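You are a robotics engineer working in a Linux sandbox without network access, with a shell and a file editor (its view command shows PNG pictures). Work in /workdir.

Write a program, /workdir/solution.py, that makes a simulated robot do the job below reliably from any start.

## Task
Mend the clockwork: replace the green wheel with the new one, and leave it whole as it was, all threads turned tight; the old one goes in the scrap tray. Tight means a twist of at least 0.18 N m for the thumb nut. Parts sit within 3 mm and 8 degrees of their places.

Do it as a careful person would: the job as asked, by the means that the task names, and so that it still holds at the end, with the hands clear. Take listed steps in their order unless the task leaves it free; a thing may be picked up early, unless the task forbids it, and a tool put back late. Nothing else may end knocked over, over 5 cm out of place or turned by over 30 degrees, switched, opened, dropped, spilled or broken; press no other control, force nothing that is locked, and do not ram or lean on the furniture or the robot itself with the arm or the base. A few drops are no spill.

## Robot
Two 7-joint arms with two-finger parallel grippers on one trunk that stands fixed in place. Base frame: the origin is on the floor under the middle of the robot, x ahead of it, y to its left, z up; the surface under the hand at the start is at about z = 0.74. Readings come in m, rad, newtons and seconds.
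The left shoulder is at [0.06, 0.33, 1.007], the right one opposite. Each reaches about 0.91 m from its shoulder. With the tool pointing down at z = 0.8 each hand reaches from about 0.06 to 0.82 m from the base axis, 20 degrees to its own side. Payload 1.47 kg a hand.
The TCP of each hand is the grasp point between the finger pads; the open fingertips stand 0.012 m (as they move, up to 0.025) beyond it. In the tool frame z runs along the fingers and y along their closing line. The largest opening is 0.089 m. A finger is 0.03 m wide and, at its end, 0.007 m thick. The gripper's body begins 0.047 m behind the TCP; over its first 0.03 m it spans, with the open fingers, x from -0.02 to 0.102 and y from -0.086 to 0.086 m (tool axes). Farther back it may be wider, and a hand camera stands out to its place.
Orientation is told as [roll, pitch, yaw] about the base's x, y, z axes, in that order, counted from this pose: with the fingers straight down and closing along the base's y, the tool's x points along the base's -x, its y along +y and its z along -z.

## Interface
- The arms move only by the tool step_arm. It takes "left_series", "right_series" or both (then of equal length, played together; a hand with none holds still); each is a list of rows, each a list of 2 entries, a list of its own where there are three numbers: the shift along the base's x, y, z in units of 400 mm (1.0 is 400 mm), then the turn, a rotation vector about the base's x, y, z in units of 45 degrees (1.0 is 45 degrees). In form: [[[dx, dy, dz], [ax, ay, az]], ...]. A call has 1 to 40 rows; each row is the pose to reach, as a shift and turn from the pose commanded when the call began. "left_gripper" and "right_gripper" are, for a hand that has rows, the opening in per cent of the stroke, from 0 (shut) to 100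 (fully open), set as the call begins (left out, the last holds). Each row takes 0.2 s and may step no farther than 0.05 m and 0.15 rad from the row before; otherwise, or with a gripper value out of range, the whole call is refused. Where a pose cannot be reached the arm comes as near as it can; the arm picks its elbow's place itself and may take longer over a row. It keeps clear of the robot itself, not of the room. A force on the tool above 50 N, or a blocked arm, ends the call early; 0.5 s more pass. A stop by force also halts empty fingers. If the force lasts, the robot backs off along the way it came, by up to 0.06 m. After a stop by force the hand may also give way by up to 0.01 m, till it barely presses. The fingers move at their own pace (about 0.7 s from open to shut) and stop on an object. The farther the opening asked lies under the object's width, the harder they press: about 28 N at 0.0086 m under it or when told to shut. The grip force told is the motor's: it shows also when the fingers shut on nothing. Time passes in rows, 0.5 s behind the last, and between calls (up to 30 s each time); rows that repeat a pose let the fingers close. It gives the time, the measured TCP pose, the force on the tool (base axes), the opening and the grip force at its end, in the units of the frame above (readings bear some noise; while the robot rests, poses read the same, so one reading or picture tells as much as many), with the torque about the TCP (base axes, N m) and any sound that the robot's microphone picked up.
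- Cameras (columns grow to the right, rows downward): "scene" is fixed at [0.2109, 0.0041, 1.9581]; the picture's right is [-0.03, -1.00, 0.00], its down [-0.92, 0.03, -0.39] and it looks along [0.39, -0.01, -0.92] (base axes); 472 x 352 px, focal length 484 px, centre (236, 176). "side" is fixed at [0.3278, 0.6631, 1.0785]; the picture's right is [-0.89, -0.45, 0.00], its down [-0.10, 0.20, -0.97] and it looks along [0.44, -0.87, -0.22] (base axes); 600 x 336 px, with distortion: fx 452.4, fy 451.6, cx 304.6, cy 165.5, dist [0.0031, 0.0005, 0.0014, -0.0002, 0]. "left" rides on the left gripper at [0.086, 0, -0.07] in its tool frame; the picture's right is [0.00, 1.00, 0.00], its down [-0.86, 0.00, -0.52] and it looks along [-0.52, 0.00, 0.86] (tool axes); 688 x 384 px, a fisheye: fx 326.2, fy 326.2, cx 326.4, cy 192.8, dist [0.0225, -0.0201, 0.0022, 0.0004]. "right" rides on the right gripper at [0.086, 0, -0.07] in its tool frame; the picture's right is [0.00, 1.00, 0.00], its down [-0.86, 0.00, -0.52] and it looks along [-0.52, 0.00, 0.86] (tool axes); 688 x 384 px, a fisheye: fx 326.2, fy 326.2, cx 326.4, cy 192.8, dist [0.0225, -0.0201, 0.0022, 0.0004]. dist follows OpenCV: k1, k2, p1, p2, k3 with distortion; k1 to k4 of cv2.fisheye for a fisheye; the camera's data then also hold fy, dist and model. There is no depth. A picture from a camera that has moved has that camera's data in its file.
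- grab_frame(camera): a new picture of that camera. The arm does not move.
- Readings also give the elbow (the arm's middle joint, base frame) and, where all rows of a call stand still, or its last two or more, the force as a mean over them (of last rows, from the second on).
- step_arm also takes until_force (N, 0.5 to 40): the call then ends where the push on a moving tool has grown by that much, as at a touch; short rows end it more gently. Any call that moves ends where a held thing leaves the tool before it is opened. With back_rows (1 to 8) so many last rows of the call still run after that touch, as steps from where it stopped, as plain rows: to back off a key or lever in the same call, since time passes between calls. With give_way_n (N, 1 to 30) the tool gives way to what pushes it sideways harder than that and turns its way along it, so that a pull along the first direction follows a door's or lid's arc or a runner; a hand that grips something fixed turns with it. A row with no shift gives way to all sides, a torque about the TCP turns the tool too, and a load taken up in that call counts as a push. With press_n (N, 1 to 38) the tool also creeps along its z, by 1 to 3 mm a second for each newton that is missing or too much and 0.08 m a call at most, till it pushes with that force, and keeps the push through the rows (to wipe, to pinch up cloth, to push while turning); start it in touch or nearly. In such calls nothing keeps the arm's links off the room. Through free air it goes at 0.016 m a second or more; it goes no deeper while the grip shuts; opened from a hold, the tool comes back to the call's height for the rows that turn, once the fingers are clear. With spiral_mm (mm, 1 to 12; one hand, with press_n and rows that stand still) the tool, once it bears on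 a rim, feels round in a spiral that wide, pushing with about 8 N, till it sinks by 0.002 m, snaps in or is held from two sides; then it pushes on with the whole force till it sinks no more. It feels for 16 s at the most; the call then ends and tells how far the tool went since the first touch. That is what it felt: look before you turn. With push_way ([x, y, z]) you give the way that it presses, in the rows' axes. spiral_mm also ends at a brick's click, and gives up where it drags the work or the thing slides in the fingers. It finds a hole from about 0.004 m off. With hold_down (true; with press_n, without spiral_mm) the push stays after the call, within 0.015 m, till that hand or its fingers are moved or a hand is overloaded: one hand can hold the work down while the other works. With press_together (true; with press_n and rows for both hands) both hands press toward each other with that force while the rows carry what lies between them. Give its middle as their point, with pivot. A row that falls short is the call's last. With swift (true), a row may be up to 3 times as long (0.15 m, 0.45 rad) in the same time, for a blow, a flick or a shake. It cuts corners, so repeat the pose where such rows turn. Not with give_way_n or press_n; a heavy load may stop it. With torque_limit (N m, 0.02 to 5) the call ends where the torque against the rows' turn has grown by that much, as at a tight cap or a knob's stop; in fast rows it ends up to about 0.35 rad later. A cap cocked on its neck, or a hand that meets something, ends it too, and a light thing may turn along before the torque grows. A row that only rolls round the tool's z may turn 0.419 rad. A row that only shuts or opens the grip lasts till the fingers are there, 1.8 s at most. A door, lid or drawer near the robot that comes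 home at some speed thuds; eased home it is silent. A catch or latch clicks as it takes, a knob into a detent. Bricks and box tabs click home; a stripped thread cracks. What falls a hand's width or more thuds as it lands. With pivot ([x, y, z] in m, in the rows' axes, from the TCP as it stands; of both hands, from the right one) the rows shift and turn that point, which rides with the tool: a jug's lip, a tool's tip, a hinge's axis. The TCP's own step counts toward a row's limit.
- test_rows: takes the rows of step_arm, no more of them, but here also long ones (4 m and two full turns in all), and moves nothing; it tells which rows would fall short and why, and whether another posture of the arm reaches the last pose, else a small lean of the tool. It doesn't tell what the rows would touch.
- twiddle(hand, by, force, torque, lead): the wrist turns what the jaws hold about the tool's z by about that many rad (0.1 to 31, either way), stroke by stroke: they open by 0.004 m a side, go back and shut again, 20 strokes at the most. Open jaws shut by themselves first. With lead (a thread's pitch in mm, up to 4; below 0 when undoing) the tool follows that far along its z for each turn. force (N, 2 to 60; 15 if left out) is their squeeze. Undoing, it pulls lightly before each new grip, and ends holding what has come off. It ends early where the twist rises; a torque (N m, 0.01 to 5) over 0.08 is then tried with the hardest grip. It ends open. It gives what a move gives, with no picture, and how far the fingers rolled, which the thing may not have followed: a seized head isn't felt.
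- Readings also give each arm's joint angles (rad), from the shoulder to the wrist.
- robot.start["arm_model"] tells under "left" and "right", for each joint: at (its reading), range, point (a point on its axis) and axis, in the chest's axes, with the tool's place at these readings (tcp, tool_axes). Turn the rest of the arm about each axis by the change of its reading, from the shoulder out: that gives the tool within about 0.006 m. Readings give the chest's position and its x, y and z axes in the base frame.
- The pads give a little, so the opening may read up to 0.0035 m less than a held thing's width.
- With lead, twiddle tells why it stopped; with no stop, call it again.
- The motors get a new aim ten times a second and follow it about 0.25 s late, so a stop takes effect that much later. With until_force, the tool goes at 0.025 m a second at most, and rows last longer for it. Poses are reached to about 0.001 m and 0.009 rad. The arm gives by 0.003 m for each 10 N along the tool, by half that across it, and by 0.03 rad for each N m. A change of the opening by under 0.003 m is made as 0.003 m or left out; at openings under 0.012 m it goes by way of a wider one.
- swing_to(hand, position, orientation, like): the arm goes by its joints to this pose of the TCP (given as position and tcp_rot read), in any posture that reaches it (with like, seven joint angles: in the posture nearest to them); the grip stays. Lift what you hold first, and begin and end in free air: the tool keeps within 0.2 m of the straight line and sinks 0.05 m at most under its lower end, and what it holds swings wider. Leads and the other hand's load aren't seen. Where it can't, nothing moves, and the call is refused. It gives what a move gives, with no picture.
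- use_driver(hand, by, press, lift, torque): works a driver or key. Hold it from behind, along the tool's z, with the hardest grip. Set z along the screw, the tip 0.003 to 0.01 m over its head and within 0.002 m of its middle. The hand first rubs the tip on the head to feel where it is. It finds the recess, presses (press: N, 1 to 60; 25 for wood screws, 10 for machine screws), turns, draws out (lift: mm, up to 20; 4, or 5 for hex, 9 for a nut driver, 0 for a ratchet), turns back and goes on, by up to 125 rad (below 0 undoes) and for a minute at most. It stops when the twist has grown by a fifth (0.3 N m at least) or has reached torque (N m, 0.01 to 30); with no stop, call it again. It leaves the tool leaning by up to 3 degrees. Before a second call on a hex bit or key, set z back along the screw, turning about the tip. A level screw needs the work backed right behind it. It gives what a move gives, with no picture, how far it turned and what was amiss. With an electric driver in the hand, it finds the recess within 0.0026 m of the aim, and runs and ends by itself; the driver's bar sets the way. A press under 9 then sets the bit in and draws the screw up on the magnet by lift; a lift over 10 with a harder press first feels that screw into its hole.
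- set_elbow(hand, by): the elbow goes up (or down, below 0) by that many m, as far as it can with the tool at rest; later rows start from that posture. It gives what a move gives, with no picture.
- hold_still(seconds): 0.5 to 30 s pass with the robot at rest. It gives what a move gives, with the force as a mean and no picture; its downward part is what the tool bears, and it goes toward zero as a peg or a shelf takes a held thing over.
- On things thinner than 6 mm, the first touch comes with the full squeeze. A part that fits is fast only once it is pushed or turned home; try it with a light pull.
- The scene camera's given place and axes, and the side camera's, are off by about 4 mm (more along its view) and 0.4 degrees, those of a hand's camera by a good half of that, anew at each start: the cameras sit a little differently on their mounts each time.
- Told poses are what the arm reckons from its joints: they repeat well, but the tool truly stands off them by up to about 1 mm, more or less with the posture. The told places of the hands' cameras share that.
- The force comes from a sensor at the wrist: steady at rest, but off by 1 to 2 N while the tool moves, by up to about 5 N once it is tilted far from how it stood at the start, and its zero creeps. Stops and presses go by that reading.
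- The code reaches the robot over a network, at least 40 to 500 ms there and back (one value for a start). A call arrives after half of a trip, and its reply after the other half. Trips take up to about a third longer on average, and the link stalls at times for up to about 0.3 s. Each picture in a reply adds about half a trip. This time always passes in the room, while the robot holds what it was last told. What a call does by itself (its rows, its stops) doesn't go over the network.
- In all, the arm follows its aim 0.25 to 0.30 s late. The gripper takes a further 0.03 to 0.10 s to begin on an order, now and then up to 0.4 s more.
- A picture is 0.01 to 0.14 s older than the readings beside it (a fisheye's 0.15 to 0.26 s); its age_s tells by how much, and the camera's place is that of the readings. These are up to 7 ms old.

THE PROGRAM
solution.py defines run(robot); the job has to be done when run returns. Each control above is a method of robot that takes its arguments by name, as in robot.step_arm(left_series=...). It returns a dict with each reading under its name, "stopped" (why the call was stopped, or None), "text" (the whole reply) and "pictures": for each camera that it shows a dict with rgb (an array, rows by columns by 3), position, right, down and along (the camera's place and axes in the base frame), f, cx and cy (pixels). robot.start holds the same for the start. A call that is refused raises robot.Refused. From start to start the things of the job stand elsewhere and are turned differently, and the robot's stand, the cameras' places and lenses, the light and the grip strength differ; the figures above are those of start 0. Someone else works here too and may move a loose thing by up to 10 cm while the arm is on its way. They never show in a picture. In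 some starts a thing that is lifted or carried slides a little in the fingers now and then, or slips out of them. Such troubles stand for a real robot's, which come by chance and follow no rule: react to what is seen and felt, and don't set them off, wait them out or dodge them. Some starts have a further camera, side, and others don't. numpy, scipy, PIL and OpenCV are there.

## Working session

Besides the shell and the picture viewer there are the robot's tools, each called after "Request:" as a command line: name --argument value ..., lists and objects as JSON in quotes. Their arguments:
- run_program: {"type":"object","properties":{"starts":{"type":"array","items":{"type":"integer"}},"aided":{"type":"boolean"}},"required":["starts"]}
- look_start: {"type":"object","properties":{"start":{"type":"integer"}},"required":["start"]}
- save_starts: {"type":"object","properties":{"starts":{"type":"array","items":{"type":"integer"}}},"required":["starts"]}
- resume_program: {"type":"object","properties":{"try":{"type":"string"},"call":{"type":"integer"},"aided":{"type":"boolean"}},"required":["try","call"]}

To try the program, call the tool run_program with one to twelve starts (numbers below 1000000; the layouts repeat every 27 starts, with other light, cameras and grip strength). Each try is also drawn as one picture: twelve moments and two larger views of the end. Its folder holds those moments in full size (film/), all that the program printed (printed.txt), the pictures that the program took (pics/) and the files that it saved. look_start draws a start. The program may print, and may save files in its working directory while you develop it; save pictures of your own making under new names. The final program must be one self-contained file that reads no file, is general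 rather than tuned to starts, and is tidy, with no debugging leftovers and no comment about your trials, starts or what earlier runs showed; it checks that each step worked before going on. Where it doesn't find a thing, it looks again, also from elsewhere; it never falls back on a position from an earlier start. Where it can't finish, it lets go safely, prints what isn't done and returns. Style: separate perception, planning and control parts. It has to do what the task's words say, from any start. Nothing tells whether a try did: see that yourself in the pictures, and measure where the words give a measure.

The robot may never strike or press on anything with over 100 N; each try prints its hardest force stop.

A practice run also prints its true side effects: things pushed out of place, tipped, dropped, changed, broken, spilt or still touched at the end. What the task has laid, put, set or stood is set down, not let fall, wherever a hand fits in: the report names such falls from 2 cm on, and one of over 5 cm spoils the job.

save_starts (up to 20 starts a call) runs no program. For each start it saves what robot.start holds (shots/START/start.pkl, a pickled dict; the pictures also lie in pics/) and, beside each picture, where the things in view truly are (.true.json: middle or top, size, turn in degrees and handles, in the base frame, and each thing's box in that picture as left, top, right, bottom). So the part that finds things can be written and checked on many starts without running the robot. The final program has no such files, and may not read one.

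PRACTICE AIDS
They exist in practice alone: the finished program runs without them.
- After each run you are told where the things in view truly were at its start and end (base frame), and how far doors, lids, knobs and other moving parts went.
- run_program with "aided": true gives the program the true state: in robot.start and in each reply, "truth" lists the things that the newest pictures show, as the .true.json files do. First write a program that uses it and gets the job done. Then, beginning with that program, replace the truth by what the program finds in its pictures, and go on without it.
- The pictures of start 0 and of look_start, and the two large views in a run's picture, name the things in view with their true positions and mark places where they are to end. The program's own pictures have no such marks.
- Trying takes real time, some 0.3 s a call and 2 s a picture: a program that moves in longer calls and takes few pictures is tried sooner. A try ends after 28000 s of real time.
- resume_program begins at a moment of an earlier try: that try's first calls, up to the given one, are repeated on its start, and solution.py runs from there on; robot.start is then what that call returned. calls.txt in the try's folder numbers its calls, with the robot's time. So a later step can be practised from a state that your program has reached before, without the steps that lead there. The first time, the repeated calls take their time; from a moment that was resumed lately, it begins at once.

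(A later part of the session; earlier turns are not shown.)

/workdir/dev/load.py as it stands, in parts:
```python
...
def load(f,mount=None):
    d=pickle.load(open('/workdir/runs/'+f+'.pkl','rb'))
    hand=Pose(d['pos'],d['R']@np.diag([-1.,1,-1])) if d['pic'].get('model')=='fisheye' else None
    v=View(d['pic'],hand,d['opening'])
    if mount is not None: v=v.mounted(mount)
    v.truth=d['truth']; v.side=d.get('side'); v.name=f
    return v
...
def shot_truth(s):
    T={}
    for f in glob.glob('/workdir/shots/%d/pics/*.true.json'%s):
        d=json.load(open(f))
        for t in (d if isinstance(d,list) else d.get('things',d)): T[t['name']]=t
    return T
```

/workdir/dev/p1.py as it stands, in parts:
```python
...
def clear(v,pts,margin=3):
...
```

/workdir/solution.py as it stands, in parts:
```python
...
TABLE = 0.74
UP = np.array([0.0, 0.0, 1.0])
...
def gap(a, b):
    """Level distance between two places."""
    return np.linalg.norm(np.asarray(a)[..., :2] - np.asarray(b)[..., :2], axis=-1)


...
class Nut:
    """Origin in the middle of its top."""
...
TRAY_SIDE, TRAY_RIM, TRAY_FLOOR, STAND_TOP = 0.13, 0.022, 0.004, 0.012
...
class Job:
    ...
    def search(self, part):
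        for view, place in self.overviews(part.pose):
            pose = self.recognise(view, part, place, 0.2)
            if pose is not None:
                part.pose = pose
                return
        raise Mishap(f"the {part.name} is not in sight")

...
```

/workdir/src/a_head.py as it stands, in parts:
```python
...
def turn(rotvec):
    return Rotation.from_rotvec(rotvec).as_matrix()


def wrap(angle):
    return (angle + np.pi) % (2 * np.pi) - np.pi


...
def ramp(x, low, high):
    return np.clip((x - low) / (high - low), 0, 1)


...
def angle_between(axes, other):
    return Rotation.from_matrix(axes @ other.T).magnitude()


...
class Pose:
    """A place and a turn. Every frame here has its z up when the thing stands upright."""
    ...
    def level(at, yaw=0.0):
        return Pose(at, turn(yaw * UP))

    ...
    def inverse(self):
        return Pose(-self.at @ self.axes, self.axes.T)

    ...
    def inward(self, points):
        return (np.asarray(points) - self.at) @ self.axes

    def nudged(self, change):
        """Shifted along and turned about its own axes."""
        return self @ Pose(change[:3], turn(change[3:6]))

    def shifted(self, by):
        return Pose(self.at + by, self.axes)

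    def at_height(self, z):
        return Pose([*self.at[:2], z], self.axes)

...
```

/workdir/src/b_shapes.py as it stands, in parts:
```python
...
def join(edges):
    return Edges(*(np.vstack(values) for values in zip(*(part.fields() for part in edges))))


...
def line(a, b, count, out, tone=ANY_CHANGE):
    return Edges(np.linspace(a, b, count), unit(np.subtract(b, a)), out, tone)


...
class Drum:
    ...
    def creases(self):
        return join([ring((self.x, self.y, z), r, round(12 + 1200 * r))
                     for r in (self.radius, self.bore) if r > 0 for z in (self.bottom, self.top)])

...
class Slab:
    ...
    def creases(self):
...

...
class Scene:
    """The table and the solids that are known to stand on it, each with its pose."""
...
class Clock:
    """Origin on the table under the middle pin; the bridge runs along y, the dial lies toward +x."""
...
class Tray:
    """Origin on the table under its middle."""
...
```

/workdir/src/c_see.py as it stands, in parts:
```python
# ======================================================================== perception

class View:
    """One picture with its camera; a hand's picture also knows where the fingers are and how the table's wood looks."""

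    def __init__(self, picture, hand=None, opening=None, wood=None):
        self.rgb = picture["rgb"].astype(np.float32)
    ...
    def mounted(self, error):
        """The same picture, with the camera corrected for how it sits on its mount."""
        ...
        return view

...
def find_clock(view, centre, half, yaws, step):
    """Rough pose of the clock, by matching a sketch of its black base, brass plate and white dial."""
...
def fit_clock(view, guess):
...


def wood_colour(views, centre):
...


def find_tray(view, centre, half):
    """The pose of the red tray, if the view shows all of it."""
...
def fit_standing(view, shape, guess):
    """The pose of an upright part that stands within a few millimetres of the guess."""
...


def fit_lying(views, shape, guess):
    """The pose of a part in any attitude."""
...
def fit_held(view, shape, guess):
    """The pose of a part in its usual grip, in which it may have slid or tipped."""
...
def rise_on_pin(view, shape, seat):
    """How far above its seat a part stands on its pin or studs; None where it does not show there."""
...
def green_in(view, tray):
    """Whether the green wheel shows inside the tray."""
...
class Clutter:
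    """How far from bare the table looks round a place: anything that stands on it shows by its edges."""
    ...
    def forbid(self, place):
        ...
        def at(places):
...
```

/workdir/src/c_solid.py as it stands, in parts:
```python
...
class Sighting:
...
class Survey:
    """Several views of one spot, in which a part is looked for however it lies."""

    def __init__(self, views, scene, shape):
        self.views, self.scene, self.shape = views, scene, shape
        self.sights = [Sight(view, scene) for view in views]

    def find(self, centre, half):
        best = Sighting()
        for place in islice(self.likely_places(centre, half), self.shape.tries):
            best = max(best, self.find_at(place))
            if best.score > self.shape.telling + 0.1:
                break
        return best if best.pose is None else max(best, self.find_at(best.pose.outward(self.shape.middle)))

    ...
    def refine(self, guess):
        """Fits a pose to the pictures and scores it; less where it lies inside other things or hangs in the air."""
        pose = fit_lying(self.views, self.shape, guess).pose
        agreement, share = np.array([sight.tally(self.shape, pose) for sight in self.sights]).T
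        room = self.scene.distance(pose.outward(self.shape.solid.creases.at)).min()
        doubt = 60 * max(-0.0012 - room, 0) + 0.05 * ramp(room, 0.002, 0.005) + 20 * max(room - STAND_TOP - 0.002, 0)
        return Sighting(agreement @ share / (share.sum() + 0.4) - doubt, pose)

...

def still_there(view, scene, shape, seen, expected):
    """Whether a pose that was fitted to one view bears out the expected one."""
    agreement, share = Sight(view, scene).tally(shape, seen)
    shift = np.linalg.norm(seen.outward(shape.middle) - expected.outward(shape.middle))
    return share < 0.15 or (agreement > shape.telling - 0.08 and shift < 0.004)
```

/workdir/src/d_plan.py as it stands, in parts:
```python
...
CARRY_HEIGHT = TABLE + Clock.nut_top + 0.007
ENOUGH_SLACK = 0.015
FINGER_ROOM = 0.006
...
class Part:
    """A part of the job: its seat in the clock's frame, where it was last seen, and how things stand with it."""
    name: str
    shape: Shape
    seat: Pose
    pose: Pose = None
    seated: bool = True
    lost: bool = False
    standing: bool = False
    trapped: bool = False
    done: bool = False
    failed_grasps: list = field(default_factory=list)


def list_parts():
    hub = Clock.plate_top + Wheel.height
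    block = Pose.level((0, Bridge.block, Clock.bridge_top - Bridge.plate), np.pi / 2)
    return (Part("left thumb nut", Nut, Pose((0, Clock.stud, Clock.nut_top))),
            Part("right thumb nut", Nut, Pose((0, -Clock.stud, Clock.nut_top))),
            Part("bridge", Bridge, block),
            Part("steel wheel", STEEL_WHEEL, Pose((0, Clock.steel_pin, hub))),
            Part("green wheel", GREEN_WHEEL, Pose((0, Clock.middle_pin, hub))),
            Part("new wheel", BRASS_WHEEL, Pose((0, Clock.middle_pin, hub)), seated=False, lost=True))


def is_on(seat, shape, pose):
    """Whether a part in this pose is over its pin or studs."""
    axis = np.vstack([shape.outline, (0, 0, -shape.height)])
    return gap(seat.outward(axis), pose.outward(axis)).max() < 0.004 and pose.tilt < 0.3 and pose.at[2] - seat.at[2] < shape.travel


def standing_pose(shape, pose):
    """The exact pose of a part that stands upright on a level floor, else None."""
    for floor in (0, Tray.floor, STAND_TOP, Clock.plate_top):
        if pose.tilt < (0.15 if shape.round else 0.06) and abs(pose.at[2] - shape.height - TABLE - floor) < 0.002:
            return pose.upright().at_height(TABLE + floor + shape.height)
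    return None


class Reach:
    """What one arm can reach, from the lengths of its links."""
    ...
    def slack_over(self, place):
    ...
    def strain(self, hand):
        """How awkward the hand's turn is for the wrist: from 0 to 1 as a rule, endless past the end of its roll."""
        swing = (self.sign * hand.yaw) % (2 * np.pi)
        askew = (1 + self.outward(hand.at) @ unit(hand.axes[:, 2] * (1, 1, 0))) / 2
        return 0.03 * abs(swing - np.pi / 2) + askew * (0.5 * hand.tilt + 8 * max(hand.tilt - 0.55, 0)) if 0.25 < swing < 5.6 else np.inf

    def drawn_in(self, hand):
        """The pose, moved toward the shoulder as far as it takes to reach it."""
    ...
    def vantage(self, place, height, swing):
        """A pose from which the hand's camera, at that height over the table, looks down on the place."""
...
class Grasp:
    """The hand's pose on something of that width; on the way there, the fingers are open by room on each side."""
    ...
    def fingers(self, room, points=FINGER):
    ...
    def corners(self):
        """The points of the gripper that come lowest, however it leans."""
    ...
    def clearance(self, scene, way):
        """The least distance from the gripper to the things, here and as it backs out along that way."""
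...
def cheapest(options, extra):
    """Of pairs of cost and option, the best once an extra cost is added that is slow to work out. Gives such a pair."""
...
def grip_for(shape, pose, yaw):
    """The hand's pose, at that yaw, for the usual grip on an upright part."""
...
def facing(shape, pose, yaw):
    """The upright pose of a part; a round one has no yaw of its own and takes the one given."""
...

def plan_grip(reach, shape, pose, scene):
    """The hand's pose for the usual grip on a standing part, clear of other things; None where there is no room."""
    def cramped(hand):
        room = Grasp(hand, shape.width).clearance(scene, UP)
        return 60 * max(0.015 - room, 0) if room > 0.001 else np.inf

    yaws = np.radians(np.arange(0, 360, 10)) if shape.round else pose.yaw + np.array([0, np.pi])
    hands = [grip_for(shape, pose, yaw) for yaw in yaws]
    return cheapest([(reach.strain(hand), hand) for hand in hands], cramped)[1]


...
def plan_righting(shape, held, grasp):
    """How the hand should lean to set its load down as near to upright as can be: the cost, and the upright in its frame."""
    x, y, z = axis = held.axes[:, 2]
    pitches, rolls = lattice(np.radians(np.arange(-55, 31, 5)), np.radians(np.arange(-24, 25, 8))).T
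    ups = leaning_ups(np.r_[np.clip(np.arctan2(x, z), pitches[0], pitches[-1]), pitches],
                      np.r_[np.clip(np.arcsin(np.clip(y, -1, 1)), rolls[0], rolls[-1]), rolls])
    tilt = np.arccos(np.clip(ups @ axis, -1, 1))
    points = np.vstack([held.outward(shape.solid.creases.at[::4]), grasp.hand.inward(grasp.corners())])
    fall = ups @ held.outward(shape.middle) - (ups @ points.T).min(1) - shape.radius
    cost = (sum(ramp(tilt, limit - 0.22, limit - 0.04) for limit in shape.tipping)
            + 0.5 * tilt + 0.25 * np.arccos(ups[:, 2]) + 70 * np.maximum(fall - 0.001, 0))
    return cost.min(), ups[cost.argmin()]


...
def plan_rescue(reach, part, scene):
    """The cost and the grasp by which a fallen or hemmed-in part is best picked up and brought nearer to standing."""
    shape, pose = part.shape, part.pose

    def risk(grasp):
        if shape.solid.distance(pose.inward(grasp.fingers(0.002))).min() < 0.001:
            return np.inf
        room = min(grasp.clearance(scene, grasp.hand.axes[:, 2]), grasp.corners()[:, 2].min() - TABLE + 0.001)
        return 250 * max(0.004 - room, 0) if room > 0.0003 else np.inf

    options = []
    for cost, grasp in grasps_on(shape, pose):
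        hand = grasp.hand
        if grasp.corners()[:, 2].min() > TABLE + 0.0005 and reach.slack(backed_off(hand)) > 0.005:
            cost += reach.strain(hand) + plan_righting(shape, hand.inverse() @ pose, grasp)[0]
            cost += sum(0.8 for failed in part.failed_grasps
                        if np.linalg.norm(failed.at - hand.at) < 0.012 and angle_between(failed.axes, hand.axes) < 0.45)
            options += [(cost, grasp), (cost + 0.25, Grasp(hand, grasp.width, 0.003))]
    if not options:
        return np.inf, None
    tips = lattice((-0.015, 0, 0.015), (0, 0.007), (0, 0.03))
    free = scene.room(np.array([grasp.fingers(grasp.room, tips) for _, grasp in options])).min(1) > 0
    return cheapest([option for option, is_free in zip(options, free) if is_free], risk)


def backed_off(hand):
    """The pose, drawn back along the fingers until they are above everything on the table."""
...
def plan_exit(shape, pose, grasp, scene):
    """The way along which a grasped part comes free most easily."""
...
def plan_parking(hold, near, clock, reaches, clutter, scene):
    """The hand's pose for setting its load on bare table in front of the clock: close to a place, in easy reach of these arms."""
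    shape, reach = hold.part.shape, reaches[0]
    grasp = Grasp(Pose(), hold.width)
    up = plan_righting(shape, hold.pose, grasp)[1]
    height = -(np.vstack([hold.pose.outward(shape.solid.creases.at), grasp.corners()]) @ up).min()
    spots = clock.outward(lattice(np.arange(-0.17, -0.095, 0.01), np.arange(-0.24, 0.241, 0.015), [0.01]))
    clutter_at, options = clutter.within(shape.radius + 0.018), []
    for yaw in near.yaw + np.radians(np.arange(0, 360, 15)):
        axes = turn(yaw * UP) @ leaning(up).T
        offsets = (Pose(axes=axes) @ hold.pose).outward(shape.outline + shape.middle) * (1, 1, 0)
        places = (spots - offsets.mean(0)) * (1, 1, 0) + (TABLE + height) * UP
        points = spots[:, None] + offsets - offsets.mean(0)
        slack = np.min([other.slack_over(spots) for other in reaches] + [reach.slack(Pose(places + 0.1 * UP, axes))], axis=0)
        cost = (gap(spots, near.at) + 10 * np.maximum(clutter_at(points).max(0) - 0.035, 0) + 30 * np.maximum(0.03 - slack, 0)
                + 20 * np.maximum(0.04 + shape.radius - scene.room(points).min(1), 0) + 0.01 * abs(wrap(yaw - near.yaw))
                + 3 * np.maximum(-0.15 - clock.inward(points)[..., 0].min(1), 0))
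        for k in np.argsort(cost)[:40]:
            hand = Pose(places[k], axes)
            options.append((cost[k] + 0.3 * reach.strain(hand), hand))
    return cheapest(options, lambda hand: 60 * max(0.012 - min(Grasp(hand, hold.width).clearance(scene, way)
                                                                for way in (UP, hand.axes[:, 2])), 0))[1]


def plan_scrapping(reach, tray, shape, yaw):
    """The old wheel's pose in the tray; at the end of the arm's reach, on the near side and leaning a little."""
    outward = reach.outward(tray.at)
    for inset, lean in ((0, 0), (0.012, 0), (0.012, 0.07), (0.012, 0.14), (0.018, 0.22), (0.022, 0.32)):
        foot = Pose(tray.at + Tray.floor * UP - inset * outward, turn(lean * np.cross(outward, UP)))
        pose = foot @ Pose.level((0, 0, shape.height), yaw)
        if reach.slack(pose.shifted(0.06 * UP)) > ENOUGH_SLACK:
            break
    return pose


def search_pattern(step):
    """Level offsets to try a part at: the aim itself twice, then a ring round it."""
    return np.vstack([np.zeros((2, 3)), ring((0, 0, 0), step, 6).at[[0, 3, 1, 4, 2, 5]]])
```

```bash
cd /workdir && cat > src/e_control.py <<'EOF'
# ======================================================================== control

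class Mishap(Exception):
    """A step did not go as planned; it may be tried again."""


class Link:
    """The robot, with its latest readings."""

    def __init__(self, robot):
        self.robot = robot
        self.readings = robot.start

    def call(self, control, **arguments):
        """Runs a control and gives the reason why it stopped early, if it did."""
        try:
            self.readings = getattr(self.robot, control)(**arguments)
        except self.robot.Refused as refusal:
            raise Mishap(f"{control} was refused: {refusal}") from refusal
        return self.readings["stopped"]

    def picture(self, camera):
        return self.robot.grab_frame(camera=camera)["pictures"][camera]


class Hand:
    """One arm with its gripper and camera. The hand's frame has z up the fingers and y along their closing line.

    mount, wood, clock: how its camera sits, how the table looks to it, and where it finds the clock.
    """
    STROKE, SHUT, ROLL_LIMIT = 0.089, 0.002, 2.72
    EASY_POSTURE = [0.8, -0.25, -0.35, 2.1, -0.08, 1.3, -2.4]

    def __init__(self, link, side):
        self.link, self.side = link, side
        self.reach = Reach(link.readings["arm_model"][side], np.array(link.readings["chest position"]))
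        self.sign = self.reach.sign
        self.rest_pose = Pose.level((0.36, self.sign * 0.36, TABLE + 0.28), self.sign * 0.6)
        self.mount, self.wood, self.clock = np.zeros(6), None, None
        self.hold = None

    def read(self, name):
        return self.link.readings[f"{self.side}_{name}"]

    @property
    def pose(self):
        return Pose(self.read("position"), Rotation.from_euler("xyz", self.read("tcp_rot")).as_matrix())

    def look(self):
        return View(self.link.picture(self.side), self.pose, self.read("opening"), self.wood).mounted(self.mount)

    # ---------------------------------------------------------------- moving

    def glide(self, shift=(0, 0, 0), rotvec=(0, 0, 0), stride=0.04, sweep=0.14, rest=0, opening=None, **options):
        """A straight shift and turn from the commanded pose. Gives the reason why it stopped early, if it did."""
        count = int(np.clip(np.ceil(max(np.linalg.norm(shift) / stride, np.linalg.norm(rotvec) / sweep)), 1, 40 - rest))
        whole = np.array([np.divide(shift, 0.4), np.divide(rotvec, np.pi / 4)])
        options[f"{self.side}_series"] = [(whole * min(k / count, 1)).tolist() for k in range(1, count + rest + 1)]
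        if opening is not None:
            options[f"{self.side}_gripper"] = min(100 * opening / self.STROKE, 100)
        stopped = self.link.call("step_arm", **options)
        if self.hold is not None and abs(self.read("opening") - self.hold.width) > 0.003:
            self.note_slip()
        return stopped

    def way_to(self, target):
        """The shift and the turn from the measured pose to that one."""
        here = self.pose
        return target.at - here.at, Rotation.from_matrix(target.axes @ here.axes.T).as_rotvec()

    def roll(self, angle, rise=0.0, **options):
        """Turns the hand about the upright, counter-clockwise seen from above."""
        return self.glide(rise * UP, angle * UP, sweep=0.4 if self.pose.tilt < 0.03 else 0.14, **options)

    def room_to_roll(self, way):
        """How far the wrist can still roll that way (1 or -1), as a signed angle."""
        return way * self.ROLL_LIMIT - self.sign * self.read("joint angles")[6]

    def swing_toward(self, yaw):
        """The roll that brings the hand to a yaw without passing the end of the wrist's range."""
        joint = self.read("joint angles")[6]
        now = joint + 2.95 + wrap(self.sign * self.pose.yaw - joint - 2.95)
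        return self.sign * ((self.sign * yaw + 0.3) % (2 * np.pi) - 0.3 - now)

    def move(self, target, **options):
        """Goes straight to a pose through free air."""
        angle = self.swing_toward(target.yaw)
        stopped = self.roll(angle) if abs(angle) > 1.2 else None
        stopped = stopped or self.glide(*self.way_to(target), **options)
        shift, rotvec = self.way_to(target)
        if stopped or np.linalg.norm(shift) > 0.01 or np.linalg.norm(rotvec) > 0.15:
            raise Mishap(f"the {self.side} hand did not get to its goal ({stopped or 'out of reach'})")

    def carrying_height(self, *attitudes):
        """The lowest height of the TCP at which the gripper and its load pass over the clock, upright or in these attitudes."""
        points = Grasp(Pose(-0.005 * UP), min(self.read("opening"), 0.04), 0.025).corners()
        if self.hold is not None:
            points = np.vstack([Grasp(Pose(), self.hold.width).corners(), self.hold.points()])
        return CARRY_HEIGHT - min((points @ axes[2]).min() for axes in (np.eye(3), *attitudes))

    def travel(self, target, **options):
        """Goes up, across with the hand upright and above everything on the table, and down to a pose."""
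        here = self.pose
        if gap(here.at, target.at) > 0.015 or angle_between(here.axes, target.axes) > 0.2:
            z = self.carrying_height(here.axes, target.axes)
            start, end = here.at_height(max(z, here.at[2])), target.at_height(max(z, target.at[2]))
            for post, is_needed in ((start, here.at[2] < z - 0.002), (start.upright(), here.tilt > 0.1),
                                    (end.upright(), target.tilt > 0.1), (end, target.at[2] < z - 0.002)):
                if is_needed:
                    self.move(self.reach.drawn_in(post), stride=0.025 if post is start else 0.04)
        self.move(target, stride=0.03, rest=2, **options)

    def settle(self, target):
        """Corrects the last fraction of a millimetre."""
        for gain in (1.0, 0.8, 0.7, 0.6):
            shift, rotvec = self.way_to(target)
            if np.linalg.norm(shift[:2]) < 0.0003 and abs(shift[2]) < 0.0007 and np.linalg.norm(rotvec) < 0.004:
                return
            self.glide(gain * shift, gain * rotvec, stride=0.01)

    def feel(self, shift, force, stride=0.004):
        """A shift that ends at a touch of that force; says whether it met something."""
        return bool(self.glide(shift, stride=stride, until_force=force))

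    def feel_to(self, z, force, stride=0.004):
        return self.feel((z - self.pose.at[2]) * UP, force, stride)

    def withdraw(self):
        """Backs the empty hand out along its fingers."""
        if self.pose.at[2] < CARRY_HEIGHT + 0.03:
            self.feel(self.reach.drawn_in(backed_off(self.pose)).at - self.pose.at, 8)

    def retire(self):
        if np.linalg.norm(self.pose.at - self.rest_pose.at) > 0.02:
            self.travel(self.rest_pose)

    def unwind(self):
        """Brings the arm to its resting place in an easy posture."""
        try:
            self.link.call("swing_to", hand=self.side, position=self.rest_pose.at.tolist(),
                           orientation=[0.0, 0.0, float(self.rest_pose.yaw)], like=self.EASY_POSTURE)
        except Mishap:
            self.retire()

    # ---------------------------------------------------------------- gripping

    def holds(self, width):
        return max(width - 0.005, self.SHUT) < self.read("opening") < width + 0.003

    def note_slip(self):
        """The opening has changed: the load has turned in the fingers or left them."""
        hold = self.hold
        hold.part.pose, hold.width, hold.regular = self.pose.upright(), self.read("opening"), False
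        if hold.width < self.SHUT:
            self.hold = None
        raise Mishap(f"the {hold.part.name} slipped")

    def open_for(self, width):
        self.hold = None
        self.glide(opening=width + 2 * FINGER_ROOM)

    def shut_on(self, part, width):
        self.glide(opening=0)
        if not self.holds(width):
            self.glide(opening=max(self.read("opening"), width) + FINGER_ROOM)
            raise Mishap(f"the fingers did not close on the {part.name}")

    def close_on(self, part, grasp, regular=True):
        """Comes in along the fingers round a part and grips it. Gives the hold."""
        goal, way = grasp.hand, grasp.hand.axes[:, 2]
        self.settle(goal.shifted(way * goal.inward(self.pose.at)[2]))
        if not self.feel(-way * goal.inward(self.pose.at)[2], 4):
            self.settle(goal)
        shift, rotvec = self.way_to(goal)
        if np.linalg.norm(shift) > 0.0025 or np.linalg.norm(rotvec) > 0.1:
            raise Mishap(f"the fingers did not get round the {part.name}")
        self.shut_on(part, grasp.width)
        gripped = goal.inverse() @ (facing(part.shape, part.pose, goal.yaw) if regular else part.pose)
        return Hold(part, self.read("opening"), gripped, gripped, regular)

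    def let_go(self):
        """Lowers whatever is between the fingers until it touches, and opens."""
        self.hold = None
        if self.read("gripper_force") > 5 and self.read("opening") > self.SHUT:
            self.feel_to(TABLE, 2)
            self.glide(opening=self.read("opening") + FINGER_ROOM)

    def twist_tight(self, torque):
        """Turns a nut on with the hardest grip; says whether the twist reached the torque. Ends open."""
        stopped = self.link.call("twiddle", hand=self.side, by=9.0, force=60, torque=torque, lead=1000 * Nut.pitch)
        return "rose to the torque" in (stopped or "")


EOF
cat > src/f_job.py <<'EOF'
# ======================================================================== the job

class Workplace:
    """The hands and what they have seen: where the clock, the tray and the parts are."""
    PLACES_TO_SEARCH = ((-0.05, 0.19), (-0.13, 0.03), (-0.12, -0.17), (0.03, 0.0), (0.05, -0.2), (-0.13, 0.32),
                        (0.06, 0.33), (0.16, 0.1), (0.16, -0.1))

    def __init__(self, robot):
        self.link = Link(robot)
        self.hands = [Hand(self.link, side) for side in ("left", "right")]
        self.parts = list_parts()
        self.clock, self.tray, self.clutter = None, None, None
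        self.clock_moved = True

    def use(self, hand):
        for other in self.hands:
            if other is not hand:
                other.retire()
        return hand

    def nearest_hand(self, place):
        return max(self.hands, key=lambda hand: hand.reach.slack_over(place))

    def pose_of(self, part, clock=None):
        return (clock or self.clock) @ part.seat if part.seated else part.pose

    def scene(self, hand, part):
        """All that is known to stand round a part."""
        others = [(other.shape.solid, self.pose_of(other, hand.clock)) for other in self.parts if other is not part and not other.lost]
        return Scene([(Clock.solid, hand.clock), (Tray.solid, self.tray)] + others)

    def circle(self, hand, place):
        """Views of a place at four turns of the wrist."""
        views = []
        for swing in (0.4, 1.9, 3.4, 4.9):
            post = Pose.level(place, hand.sign * swing).at_height(TABLE + 0.15)
            self.use(hand).travel(hand.reach.drawn_in(post), opening=Hand.STROKE)
            views.append(hand.look())
        return views

    # ---------------------------------------------------------------- the clock

    def locate_clock(self):
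        for hand in self.hands:
            hand.unwind()
        clock = self.spot_clock()
        near, far = sorted(self.hands, key=lambda hand: -hand.reach.slack_over(clock.at))
        views = self.circle(near, clock.at)
        rough = find_clock(views[0], clock.at, 0.04, clock.yaw + np.radians(np.arange(-9, 9.1, 1.5)), 0.002)
        self.clock = self.measure_clock(near, views, rough or clock, 0.004)
        self.measure_clock(far, self.circle(far, self.clock.at), self.clock, 0.001)
        self.survey_table(far)
        self.clock_moved = False

    def spot_clock(self):
        def views():
            yield View(self.link.picture("scene"))
            for hand in self.hands:
                self.use(hand).travel(hand.reach.vantage(np.array([0.6, hand.sign * 0.1, TABLE]), 0.36, 0.4))
                yield hand.look()

        for view in views():
            clock = find_clock(view, (0.6, 0), 0.4, np.radians(np.arange(-180, 180, 6)), 0.004)
            if clock is not None:
                return clock
        raise Mishap("the clock is not in sight")

    def measure_clock(self, hand, views, rough, doubt):
        """Finds where the clock stands for this hand and, the first time, how the hand's camera is mounted."""
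        fit = (calibrate if hand.clock is None else refit_clock)(views, rough, doubt)
        if fit.support < 0.55:
            raise Mishap("the clock's edges do not match")
        if hand.clock is None:
            hand.mount, hand.wood = fit.mount, wood_colour(views, fit.pose.at)
        hand.clock = fit.pose
        return fit.pose

    def seat_of(self, hand, part, view=None):
        """The part's seat, as the view shows it; for a round part, turned so that the fingers close across the bridge."""
        clock = hand.clock
        if view is not None:
            fit = fit_clock(view, clock)
            self.clock_moved = fit.support < 0.45 or gap(fit.pose.at, clock.at) > 0.002
            if self.clock_moved:
                raise Mishap("the clock is not where it was")
            clock = fit.pose
        return facing(part.shape, clock @ part.seat, clock.yaw + hand.sign * np.pi / 2)

    # ---------------------------------------------------------------- the tray and the table

    def locate_tray(self):
        """Finds the tray from high over where it seems to be, or else over the whole work area. Gives the view."""
        first = self.tray or find_tray(View(self.link.picture("scene")), self.clock.at, 0.35)
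        places = sorted((self.clock.outward((x, y, 0)) for x, y in self.PLACES_TO_SEARCH), key=lambda place: place[1])
        for swing, place in product((0.5, 2.0), ([] if first is None else [first.at]) + places):
            hand = self.use(self.nearest_hand(place))
            hand.travel(hand.reach.vantage(place, 0.3, swing), opening=Hand.STROKE)
            view = hand.look()
            tray = find_tray(view, place, 0.2)
            if tray is not None:
                self.tray = tray
                return view
        raise Mishap("the scrap tray is not in sight")

    def survey_table(self, hand):
        centre = self.clock.outward((-0.14, 0, 0))
        self.use(hand).travel(hand.reach.vantage(centre, 0.32, 0.25), opening=Hand.STROKE)
        self.clutter = Clutter(hand.look(), centre)

    # ---------------------------------------------------------------- the parts

    def locate(self, part):
        """Finds a part however it lies: round its last place first, then over the whole work area."""
        shape, best = part.shape, Sighting(part.shape.telling)
        places = [self.clock.outward((x, y, 0)) for x, y in self.PLACES_TO_SEARCH]
        if part.pose is not None:
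            places = [part.pose.at] + sorted(places, key=lambda place: gap(place, part.pose.at))
        for place in places:
            sighting = self.look_round(part, place)
            if sighting.score > shape.telling - 0.05 and gap(sighting.pose.at, place) > 0.04:
                sighting = self.look_round(part, sighting.pose.at)
            best = max(best, sighting)
            if best.score > shape.telling + SURE:
                break
        if best.pose is None:
            raise Mishap(f"the {part.name} is not in sight")
        hand, upright = self.nearest_hand(best.pose.at), standing_pose(shape, best.pose)
        part.pose, part.seated = upright or best.pose, is_on(hand.clock @ part.seat, shape, best.pose)
        part.standing = upright is not None and plan_grip(hand.reach, part, self.scene(hand, part)) is not None
        part.lost = part.done = False

    def look_round(self, part, place):
        hand = self.nearest_hand(place)
        return find_part(self.circle(hand, place), self.scene(hand, part), part.shape, hand.clock @ part.seat, place, part.missed_at)

    def confirm(self, hand, part):
        """Looks whether a loose part is where it is thought to be, and sharpens the pose of one that stands."""
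        view, shape = hand.look(), part.shape
        seen = (fit_standing(view, shape, part.pose) if part.standing else fit_lying([view], shape, part.pose)).pose
        if not still_there(view, self.scene(hand, part), shape, seen, part.pose):
            raise Mishap(f"the {part.name} is not where it was")
        if part.standing:
            part.pose = facing(shape, seen.at_height(part.pose.at[2]), 0)

    def check_load(self, hand):
        """Measures how the part sits in the fingers, and gives the view."""
        view, hold = hand.look(), hand.hold
        guess, shape = hand.pose @ hold.gripped, hold.part.shape
        fit = fit_held(view, shape, guess) if hold.regular else fit_lying([view], shape, guess)
        if fit.support > 0.45:
            hold.pose = hand.pose.inverse() @ fit.pose
        return view


class Job(Workplace):
    """Takes the clock apart down to the green wheel and builds it up again.

    Each step is chosen from how things stand. A part counts as lost from when a hand goes for it
    until it has been seen in its new place, so a step that fails is followed by a search.
    """
    TIGHT = 0.3
    MOST_STEPS, MOST_MISHAPS = 90, 16

    def __init__(self, robot):
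        super().__init__(robot)
        left_nut, right_nut, bridge, steel, self.green, new = self.parts
        self.assembly = (new, steel, bridge, left_nut, right_nut)
        self.inspected = False

    def steps_left(self):
        """What remains to be done, the next step first."""
        steps = [("find the clock", self.locate_clock)] * self.clock_moved + [("find the scrap tray", self.locate_tray)] * (self.tray is None)
        steps += [(f"find the {part.name}", self.locate, part) for part in self.parts if part.lost]
        steps += [(f"stand the {part.name} up", self.rescue, part) for part in self.parts
                  if not (part.lost or part.seated or part.standing or part.done)]
        if self.green.seated:
            steps += [(f"take off the {part.name}", self.lay_aside, part) for part in self.parts if part.seated and part is not self.green]
        steps += [("put the green wheel in the scrap tray", self.scrap, self.green)] * (not self.green.done)
        steps += [(f"fit the {part.name}", self.install, part) for part in self.assembly if not part.done]
        return steps + [("see that the green wheel is still in the scrap tray", self.inspect)] * (not self.inspected)

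    def run(self):
        mishaps = 0
        for _ in range(self.MOST_STEPS):
            if mishaps == self.MOST_MISHAPS or not self.steps_left():
                break
            if not self.attempt(*self.steps_left()[0]):
                mishaps += 1
                self.recover()
        for hand in self.hands:
            self.attempt(f"clear the {hand.side} hand", hand.retire)
        left = "; ".join(step[0] for step in self.steps_left())
        print(f"Not done: {left}." if left else "The clockwork is mended.")

    def attempt(self, label, step, *arguments):
        try:
            step(*arguments)
        except Mishap as mishap:
            print(f"Could not {label} yet: {mishap}.")
            return False
        return True

    def recover(self):
        """Empties the hands safely and takes them to their resting places."""
        for hand in sorted(self.hands, key=lambda hand: hand.pose.at[2]):
            for _ in range(3):
                if self.attempt(f"empty the {hand.side} hand", self.unload, hand):
                    break
            for action in (hand.let_go, hand.withdraw, hand.retire, hand.unwind):
                self.attempt(f"clear the {hand.side} hand", action)

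    def unload(self, hand):
        """Stands the load on the table, unless it is on its pin or caught."""
        hand.glide(rest=3)
        if hand.hold is not None and not hand.hold.part.seated:
            z = hand.carrying_height(hand.pose.axes)
            if hand.pose.at[2] > z - 0.002 or not hand.feel_to(z, 5):
                self.park(hand, [hand])

    # ---------------------------------------------------------------- taking

    def take(self, hand, part):
        part.lost, part.done, part.pose = True, False, self.pose_of(part)
        (self.take_off if part.seated else self.take_standing)(self.use(hand), part)

    def take_standing(self, hand, part):
        shape, expected = part.shape, part.pose
        grip = plan_grip(hand.reach, part, self.scene(hand, part))
        if grip is None:
            raise Mishap(f"there is no room round the {part.name}")
        hand.travel(hand.reach.drawn_in(grip.shifted(0.06 * UP)), opening=shape.width + 2 * FINGER_ROOM)
        self.confirm(hand, part)
        grip = grip_for(shape, part.pose, grip.yaw + (0 if shape.round else wrap(part.pose.yaw - expected.yaw)))
        self.grip_loose(hand, part, Grasp(grip, shape.width), True)
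        if hand.feel(0.03 * UP, 10):
            raise Mishap(f"the {part.name} is caught")
        part.failed_grasps.clear()

    def grip_loose(self, hand, part, grasp, regular):
        """Grips a loose part; where that fails, the grasp and the place are trusted less from then on."""
        part.failed_grasps.append(grasp.hand)
        part.missed_at.append(part.pose.outward(part.shape.middle))
        hand.hold = hand.close_on(part, grasp, regular)
        part.missed_at.clear()

    def grip_seated(self, hand, part):
        """Grips a part that is on its pin or studs. Gives the hold and the seat."""
        shape, yaw = part.shape, hand.clock.yaw + hand.sign * np.pi / 2
        hand.travel(grip_for(shape, self.seat_of(hand, part), yaw).shifted(0.05 * UP), opening=shape.width + 2 * FINGER_ROOM)
        view = hand.look()
        seat = self.seat_of(hand, part, view)
        rise = rise_on_pin(view, shape, seat) or 0.0
        part.pose = seat.shifted(rise * UP if rise > 0.002 else 0)
        return hand.close_on(part, Grasp(grip_for(shape, part.pose, yaw), shape.width)), seat

    def take_off(self, hand, part):
        hold, seat = self.grip_seated(hand, part)
        if part.shape is Nut:
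            self.unscrew(hand, part, part.pose.at[2] - seat.at[2])
        hand.hold = hold
        if hand.feel_to(seat.at[2] - hold.pose.at[2] + part.shape.travel + 0.007, 10):
            raise Mishap(f"the {part.name} is caught")
        part.seated = False

    def fetch(self, part, goal):
        """Gets a part into a hand that reaches the goal, by way of the table where no hand reaches both places."""
        source = self.pose_of(part).at

        def slack(hand):
            return min(hand.reach.slack_over(place) for place in (source, goal))

        hand = max(self.hands, key=slack)
        if slack(hand) < ENOUGH_SLACK:
            hand = self.nearest_hand(goal)
            if hand.reach.slack_over(source) < ENOUGH_SLACK and hand is not self.nearest_hand(source):
                self.lay_aside(part, [hand])
        self.take(hand, part)
        return hand

    # ---------------------------------------------------------------- setting down

    def set_down(self, hand, goal):
        """Lowers the load onto the table or the tray with the hand about in that pose, lets go and backs out."""
        hold = hand.hold
        part, pose, doubt = hold.part, goal @ hold.pose, 0.005 if hold.regular else 0.02
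        hand.travel(hand.reach.drawn_in(goal.at_height(max(hand.carrying_height(goal.axes), goal.at[2] + 0.045))))
        if hold.regular:
            self.check_load(hand)
            goal = pose @ hold.pose.inverse()
        hand.move(goal.shifted((0.04 + doubt) * UP))
        landed = hand.feel_to(goal.at[2] + 0.006, 3) or hand.feel_to(goal.at[2] - doubt, 2, stride=0.0015)
        if not landed or hand.pose.at[2] > goal.at[2] + doubt:
            self.clutter.forbid(pose.at)
            raise Mishap(f"the {part.name} found no footing")
        part.pose = (hand.pose @ hold.pose).at_height(pose.at[2])
        hand.open_for(hold.width)
        hand.feel(0.02 * hand.pose.axes[:, 2], 8)
        hand.move(hand.reach.drawn_in(hand.pose.shifted(0.04 * hand.pose.axes[:, 2])), stride=0.015, rest=2)

    def park(self, hand, hands):
        """Puts the load on a free spot that all of these hands reach."""
        hold = hand.hold
        part, reaches = hold.part, [other.reach for other in hands]
        goal = plan_parking(hold, hand.pose, self.clock, reaches, self.clutter, self.scene(hand, part))
        if goal is None:
            raise Mishap(f"there is no free spot for the {part.name}")
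        self.set_down(hand, goal)
        part.standing = hold.regular and part.pose.tilt < 0.1
        if part.standing:
            part.pose = facing(part.shape, part.pose, 0).at_height(TABLE + part.shape.height)
            self.confirm(hand, part)
            part.lost = False

    # ---------------------------------------------------------------- the steps

    def lay_aside(self, part, next_hands=()):
        hand = self.nearest_hand(self.pose_of(part).at)
        self.survey_table(hand)
        self.take(hand, part)
        self.park(hand, [hand, *next_hands])

    def rescue(self, part):
        """Picks up a fallen or hemmed-in part and puts it down in the open, as near to upright as the wrist allows."""
        plans = [(*plan_rescue(hand.reach, part, self.scene(hand, part)), hand) for hand in self.hands]
        _, grasp, hand = min(plans, key=lambda plan: plan[0] + 0.3 * (plan[2] is not self.nearest_hand(part.pose.at)))
        if grasp is None:
            return self.make_room(part)
        self.survey_table(hand)
        part.lost = True
        part.failed_grasps.append(grasp.hand)
        hand.travel(hand.reach.drawn_in(backed_off(grasp.hand).shifted(0.03 * UP)), opening=grasp.width + 2 * grasp.room)
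        hand.move(backed_off(grasp.hand), rest=2)
        self.confirm(hand, part)
        self.grip_loose(hand, part, grasp, False)
        way = plan_exit(part.shape, part.pose, grasp, self.scene(hand, part))
        if hand.feel(0.03 * way, 5, 0.002) or hand.feel_to(max(hand.carrying_height(hand.pose.axes), hand.pose.at[2] + 0.005), 5):
            raise Mishap(f"the {part.name} is caught")
        part.failed_grasps.clear()
        self.check_load(hand)
        self.park(hand, [hand])

    def make_room(self, part):
        """Takes away the nearest neighbour of a part that the fingers cannot get at."""
        if part is self.green and gap(part.pose.at, self.tray.at) < Tray.side / 2:
            part.done = True
            return

        def distance(other):
            return other.shape.solid.distance(self.pose_of(other).inward(part.pose.at))

        part.lost = True
        neighbours = [other for other in self.parts if other is not part and (other.seated or other.standing) and distance(other) < 0.06]
        if not neighbours:
            raise Mishap(f"the fingers cannot get at the {part.name}")
        nearest = min(neighbours, key=distance)
        self.lay_aside(next(other for other in self.parts if other.seated) if nearest.seated else nearest)

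    def scrap(self, part):
        self.locate_tray()
        hand = self.fetch(part, self.tray.at)
        for _ in range(3):
            expected, goal = self.tray, plan_scrapping(hand.reach, self.tray, hand.hold)
            hand.travel(hand.reach.drawn_in(goal.upright().at_height(hand.carrying_height())))
            tray = find_tray(hand.look(), expected.at, 0.12)
            if tray is None:
                raise Mishap("the scrap tray is not where it was")
            self.tray = tray
            if gap(tray.at, expected.at) < 0.015:
                break
        self.set_down(hand, plan_scrapping(hand.reach, self.tray, hand.hold))
        if not green_in(hand.look(), self.tray):
            raise Mishap("the green wheel does not show in the tray")
        part.lost, part.standing, part.done = False, False, True

    def install(self, part):
        seat = self.clock @ part.seat
        if part.seated:
            hand, part.lost, part.pose = self.use(self.nearest_hand(seat.at)), True, seat
        else:
            hand = self.fetch(part, seat.at)
            self.thread_on(hand, part)
        if part.shape is Nut:
            self.screw_down(hand, part)
        self.check_seated(hand, part)
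        part.lost, part.done = False, True

    def inspect(self):
        if not green_in(self.locate_tray(), self.tray):
            self.green.lost, self.green.done = True, False
            raise Mishap("the green wheel does not show in the tray")
        self.inspected = True

    # ---------------------------------------------------------------- pins and threads

    def check_seated(self, hand, part):
        hand.travel(grip_for(part.shape, self.seat_of(hand, part), hand.clock.yaw + hand.sign * np.pi / 2).shifted(0.05 * UP))
        view = hand.look()
        rise = rise_on_pin(view, part.shape, self.seat_of(hand, part, view))
        if rise is not None and rise > 0.002:
            self.take_off(hand, part)
        if rise is None or rise > 0.002:
            raise Mishap(f"the {part.name} is not down on its seat")

    def thread_on(self, hand, part):
        """Lowers the load over its pin or studs as far as it goes, and lets go."""
        shape, hold = part.shape, hand.hold
        entry = shape.travel * UP
        hand.travel((self.seat_of(hand, part) @ hold.pose.inverse()).shifted(entry + 0.007 * UP))
        for offset in search_pattern(0.0009):
            view = self.check_load(hand)
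            if hold.pose.tilt > 0.12:
                raise Mishap(f"the {part.name} has tipped in the fingers")
            seat = self.seat_of(hand, part, view)
            goal = (seat @ hold.pose.inverse()).shifted(offset)
            hand.settle(goal.shifted(entry + 0.0025 * UP))
            top = goal.at[2] + shape.travel
            hand.feel_to(top - 0.0035, 2, stride=0.001)
            if hand.pose.at[2] < top - 0.002:
                break
            hand.glide((top + 0.003 - hand.pose.at[2]) * UP, rest=2)
        else:
            raise Mishap(f"the {part.name} does not go over its pin")
        part.seated, part.pose = True, seat
        if shape is Nut:
            hand.feel_to(goal.at[2] + Nut.thread - 0.002, 2, stride=0.001)
            hand.hold = None
            return
        self.ease_home(hand, goal, 0.08 if shape.round else 0.004)
        hand.open_for(shape.width)
        hand.feel(0.02 * UP, 5)

    def ease_home(self, hand, goal, play):
        """Slides a threaded part down, working it to and fro where teeth or pins hold it up."""
        for k, nudge in enumerate(search_pattern(0.0006)[2:]):
            if hand.pose.at[2] < goal.at[2] + 0.007 or not hand.feel_to(goal.at[2] + 0.006, 3, stride=0.003):
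                hand.feel_to(goal.at[2] - 0.003, 3, stride=0.001)
            if hand.pose.at[2] < goal.at[2] + 0.0018:
                return
            hand.settle(goal.nudged([*nudge, 0, 0, play * (-1) ** k]).at_height(hand.pose.at[2] + 0.0015))

    def regrip_wound_back(self, hand, part, way):
        """Lets go of a nut, rolls the wrist back against the way of turning, and grips again."""
        hand.open_for(Nut.width)
        hand.roll(hand.room_to_roll(-way))
        hand.shut_on(part, Nut.width)

    def unscrew(self, hand, part, risen):
        """Turns a nut until a light pull takes it off its thread."""
        while risen < Nut.thread + 0.004:
            angle = hand.room_to_roll(1)
            lead = Nut.pitch * angle / (2 * np.pi)
            hand.roll(angle, lead)
            risen += lead
            if risen > Nut.thread + 0.0006:
                z = hand.pose.at[2]
                if not hand.feel(0.004 * UP, 4, 0.001):
                    return
                hand.glide((z - hand.pose.at[2]) * UP)
            self.regrip_wound_back(hand, part, 1)
        raise Mishap(f"the {part.name} does not come off")

    def screw_down(self, hand, part):
        """Runs a nut down its thread and tightens it."""
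        lowest = grip_for(Nut, self.seat_of(hand, part), 0).at[2] - 0.002
        if not hand.holds(Nut.width):
            self.grip_seated(hand, part)
        for _ in range(10):
            angle = hand.room_to_roll(-1)
            if hand.roll(angle, Nut.pitch * angle / (2 * np.pi), torque_limit=0.1) or hand.pose.at[2] < lowest:
                break
            self.regrip_wound_back(hand, part, -1)
        hand.open_for(Nut.width)
        hand.roll(hand.swing_toward(hand.sign * np.pi))
        if not any(hand.twist_tight(self.TIGHT) for _ in range(3)):
            raise Mishap(f"the {part.name} does not get tight")
        hand.feel(0.02 * UP, 5)


def run(robot):
    Job(robot).run()
EOF
python3 - <<'EOF'
import re
p='/workdir/src/d_plan.py'; s=open(p).read()
s=s.replace('''    """A part of the job: its seat in the clock's frame, where it was last seen, and how things stand with it."""
''','''    """A part of the job: its seat in the clock's frame, where it was last seen, and how things stand with it.

    standing: loose, upright and free for its usual grip. done: checked in its final place.
    """
''')
s=s.replace('''    trapped: bool = False
    done: bool = False
    failed_grasps: list = field(default_factory=list)
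''','''    done: bool = False
    failed_grasps: list = field(default_factory=list)
    missed_at: list = field(default_factory=list)

    def distrust(self, hand):
        """The cost of a grasp for being like those that have failed."""
        return sum(0.8 for failed in self.failed_grasps
                   if np.linalg.norm(failed.at - hand.at) < 0.012 and angle_between(failed.axes, hand.axes) < 0.45)


@dataclass(eq=False)
class Hold:
    """A part between the pads: its width there, its pose in the hand's frame as gripped and as last seen, and whether this is its usual grip."""
    part: Part
    width: float
    gripped: Pose
    pose: Pose
    regular: bool

    def points(self):
        return self.pose.outward(self.part.shape.solid.creases.at)
''')
s=s.replace("for floor in (0, Tray.floor, STAND_TOP, Clock.plate_top):","for floor in (0, Tray.floor, STAND_TOP):")
s=s.replace('''def plan_grip(reach, shape, pose, scene):
    """The hand's pose for the usual grip on a standing part, clear of other things; None where there is no room."""
    def cramped(hand):
        room = Grasp(hand, shape.width).clearance(scene, UP)
        return 60 * max(0.015 - room, 0) if room > 0.001 else np.inf
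''','''def plan_grip(reach, part, scene):
    """The hand's pose for the usual grip on a standing part, clear of other things; None where there is no room."""
    shape, pose = part.shape, part.pose

    def cramped(hand):
        room = Grasp(hand, shape.width).clearance(scene, UP)
        return 60 * max(0.015 - room, 0) if room > 0.001 and reach.slack(hand.shifted(0.03 * UP)) > 0.003 else np.inf
''')
s=s.replace("return cheapest([(reach.strain(hand), hand) for hand in hands], cramped)[1]","return cheapest([(reach.strain(hand) + part.distrust(hand), hand) for hand in hands], cramped)[1]")
s=s.replace('''            cost += reach.strain(hand) + plan_righting(shape, hand.inverse() @ pose, grasp)[0]
            cost += sum(0.8 for failed in part.failed_grasps
                        if np.linalg.norm(failed.at - hand.at) < 0.012 and angle_between(failed.axes, hand.axes) < 0.45)
''','''            cost += reach.strain(hand) + part.distrust(hand) + plan_righting(shape, hand.inverse() @ pose, grasp)[0]
''')
s=s.replace("np.radians(np.arange(-24, 25, 8))).T","np.radians(np.arange(-40, 41, 8))).T")
s=s.replace("np.vstack([hold.pose.outward(shape.solid.creases.at), grasp.corners()])","np.vstack([hold.points(), grasp.corners()])")
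s=s.replace('''        return 0.03 * abs(swing - np.pi / 2) + askew * (0.5 * hand.tilt + 8 * max(hand.tilt - 0.55, 0)) if 0.25 < swing < 5.6 else np.inf
''','''        rolled = 0.03 * abs(swing - np.pi / 2) + 0.3 * ramp(abs(swing - 2.93), 2.35, 2.7)
        return rolled + askew * (0.5 * hand.tilt + 8 * max(hand.tilt - 0.55, 0)) if 0.25 < swing < 5.6 else np.inf
''')
old=s[s.index('def plan_scrapping'):s.index('def search_pattern')]
s=s.replace(old,'''def plan_scrapping(reach, tray, hold):
    """The hand's pose for standing its load in the tray; at the end of the arm's reach, on the near side and leaning a little."""
    outward = reach.outward(tray.at)
    for inset, lean in ((0, 0), (0.012, 0), (0.012, 0.07), (0.012, 0.14), (0.018, 0.22), (0.022, 0.32)):
        foot = Pose(tray.at + Tray.floor * UP - inset * outward, turn(lean * np.cross(outward, UP)))
        pose = foot @ Pose.level(hold.part.shape.height * UP, reach.sign * np.pi / 2)
        if reach.slack(pose.shifted(0.06 * UP)) > ENOUGH_SLACK:
            break
    return pose @ hold.pose.inverse()


''')
open(p,'w').write(s)
p='/workdir/src/c_solid.py'; s=open(p).read()
s=s.replace('''    """Several views of one spot, in which a part is looked for however it lies."""

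    def __init__(self, views, scene, shape):
        self.views, self.scene, self.shape = views, scene, shape
''','''    """Several views of one spot, in which a part is looked for however it lies; some places may have misled before."""

    def __init__(self, views, scene, shape, misleading=()):
        self.views, self.scene, self.shape, self.misleading = views, scene, shape, misleading
''')
s=s.replace("self.shape.telling + 0.1:","self.shape.telling + SURE:")
s=s.replace('''        return Sighting(agreement @ share''','''        doubt += sum(0.03 for place in self.misleading if np.linalg.norm(place - pose.outward(self.shape.middle)) < 0.006)
        return Sighting(agreement @ share''')
s=s.replace('''def still_there(''','''def find_part(views, scene, shape, seat, centre, misleading):
    """The best sighting of a part: on its seat, or lying round a place."""
    survey = Survey(views, scene, shape, misleading)
    best = max(survey.refine(seat.shifted(rise * UP)) for rise in np.arange(0, shape.travel, 0.003))
    if best.score < shape.telling + SURE:
        best = max(best, survey.find(centre, 0.17))
    if best.score < shape.telling + SURE and shape is Bridge:
        best = max(best, Survey(views, scene, OverturnedBridge, misleading).find(centre, 0.17))
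    return best


def still_there(''')
open(p,'w').write(s)
p='/workdir/src/c_see.py'; s=open(p).read()
s=s.replace('''perception

class View''','''perception

SURE = 0.1  # by how much a score has to pass a shape's telling one for a search to end at once


class View''')
open(p,'w').write(s)
EOF
python3 - <<'EOF'
exec(open('/workdir/dev/load.py').read())
for s in range(27):
    T=shot_truth(s); c=T['green wheel']['centre']; yaw=np.radians(T['clock frame']['yaw']+90); P=Pose.level([c[0],c[1],0.74],yaw)
    n=T.get('new wheel'); st=T.get('wheel stand')
    print(s,c[:2],int(np.degrees(yaw)),'new',n and np.round(P.inward(n['centre'])*1e3),n and n['foot_top_z'],'stand',st and np.round(P.inward(st['centre'])*1e3)[:2])
EOF
```

```text
0 [0.655, 0.055] 0 new [-99.  28.  20.] [0.74, 0.781] stand [ 15. 210.]
1 [0.655, 0.055] 0 new [ 13. 292.  20.] [0.74, 0.781] stand None
2 [0.605, 0.005] 0 new [ -1. 184.  32.] [0.752, 0.793] stand [  3. 183.]
3 [0.555, -0.045] 0 new [-122.  133.   20.] [0.74, 0.781] stand [ -7. 173.]
4 [0.605, 0.155] 0 new [-92. 166.  20.] [0.74, 0.781] stand [-28. 256.]
5 [0.655, 0.055] 0 new [-46. 157.  32.] [0.752, 0.793] stand [-17. 197.]
6 [0.605, 0.005] 0 new [-67. 212.  20.] [0.74, 0.781] stand [ 15. 224.]
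7 [0.605, 0.155] 0 new [ 95. 153.  20.] [0.74, 0.781] stand None
8 [0.705, 0.155] 0 new [-100.  -82.   20.] [0.74, 0.781] stand [ 15. 210.]
9 [0.605, 0.055] 0 new [-43. 167.  20.] [0.74, 0.781] stand [ 21. 261.]
10 [0.655, 0.055] 0 new [-125.  211.   20.] [0.74, 0.781] stand [-49. 207.]
11 [0.605, 0.055] 0 new [-103.   76.   20.] [0.74, 0.781] stand [ 15. 210.]
12 [0.655, 0.005] 0 new [-106.  170.   20.] [0.74, 0.781] stand [ -6. 179.]
13 [0.655, 0.005] 0 new [ 56. 230.  20.] [0.74, 0.781] stand [ -6. 208.]
14 [0.555, 0.055] 0 new [ 57. 255.  20.] [0.74, 0.781] stand [ 20. 191.]Traceback (most recent call last):
  File "<stdin>", line 3, in <module>
KeyError: 'clock frame'
```

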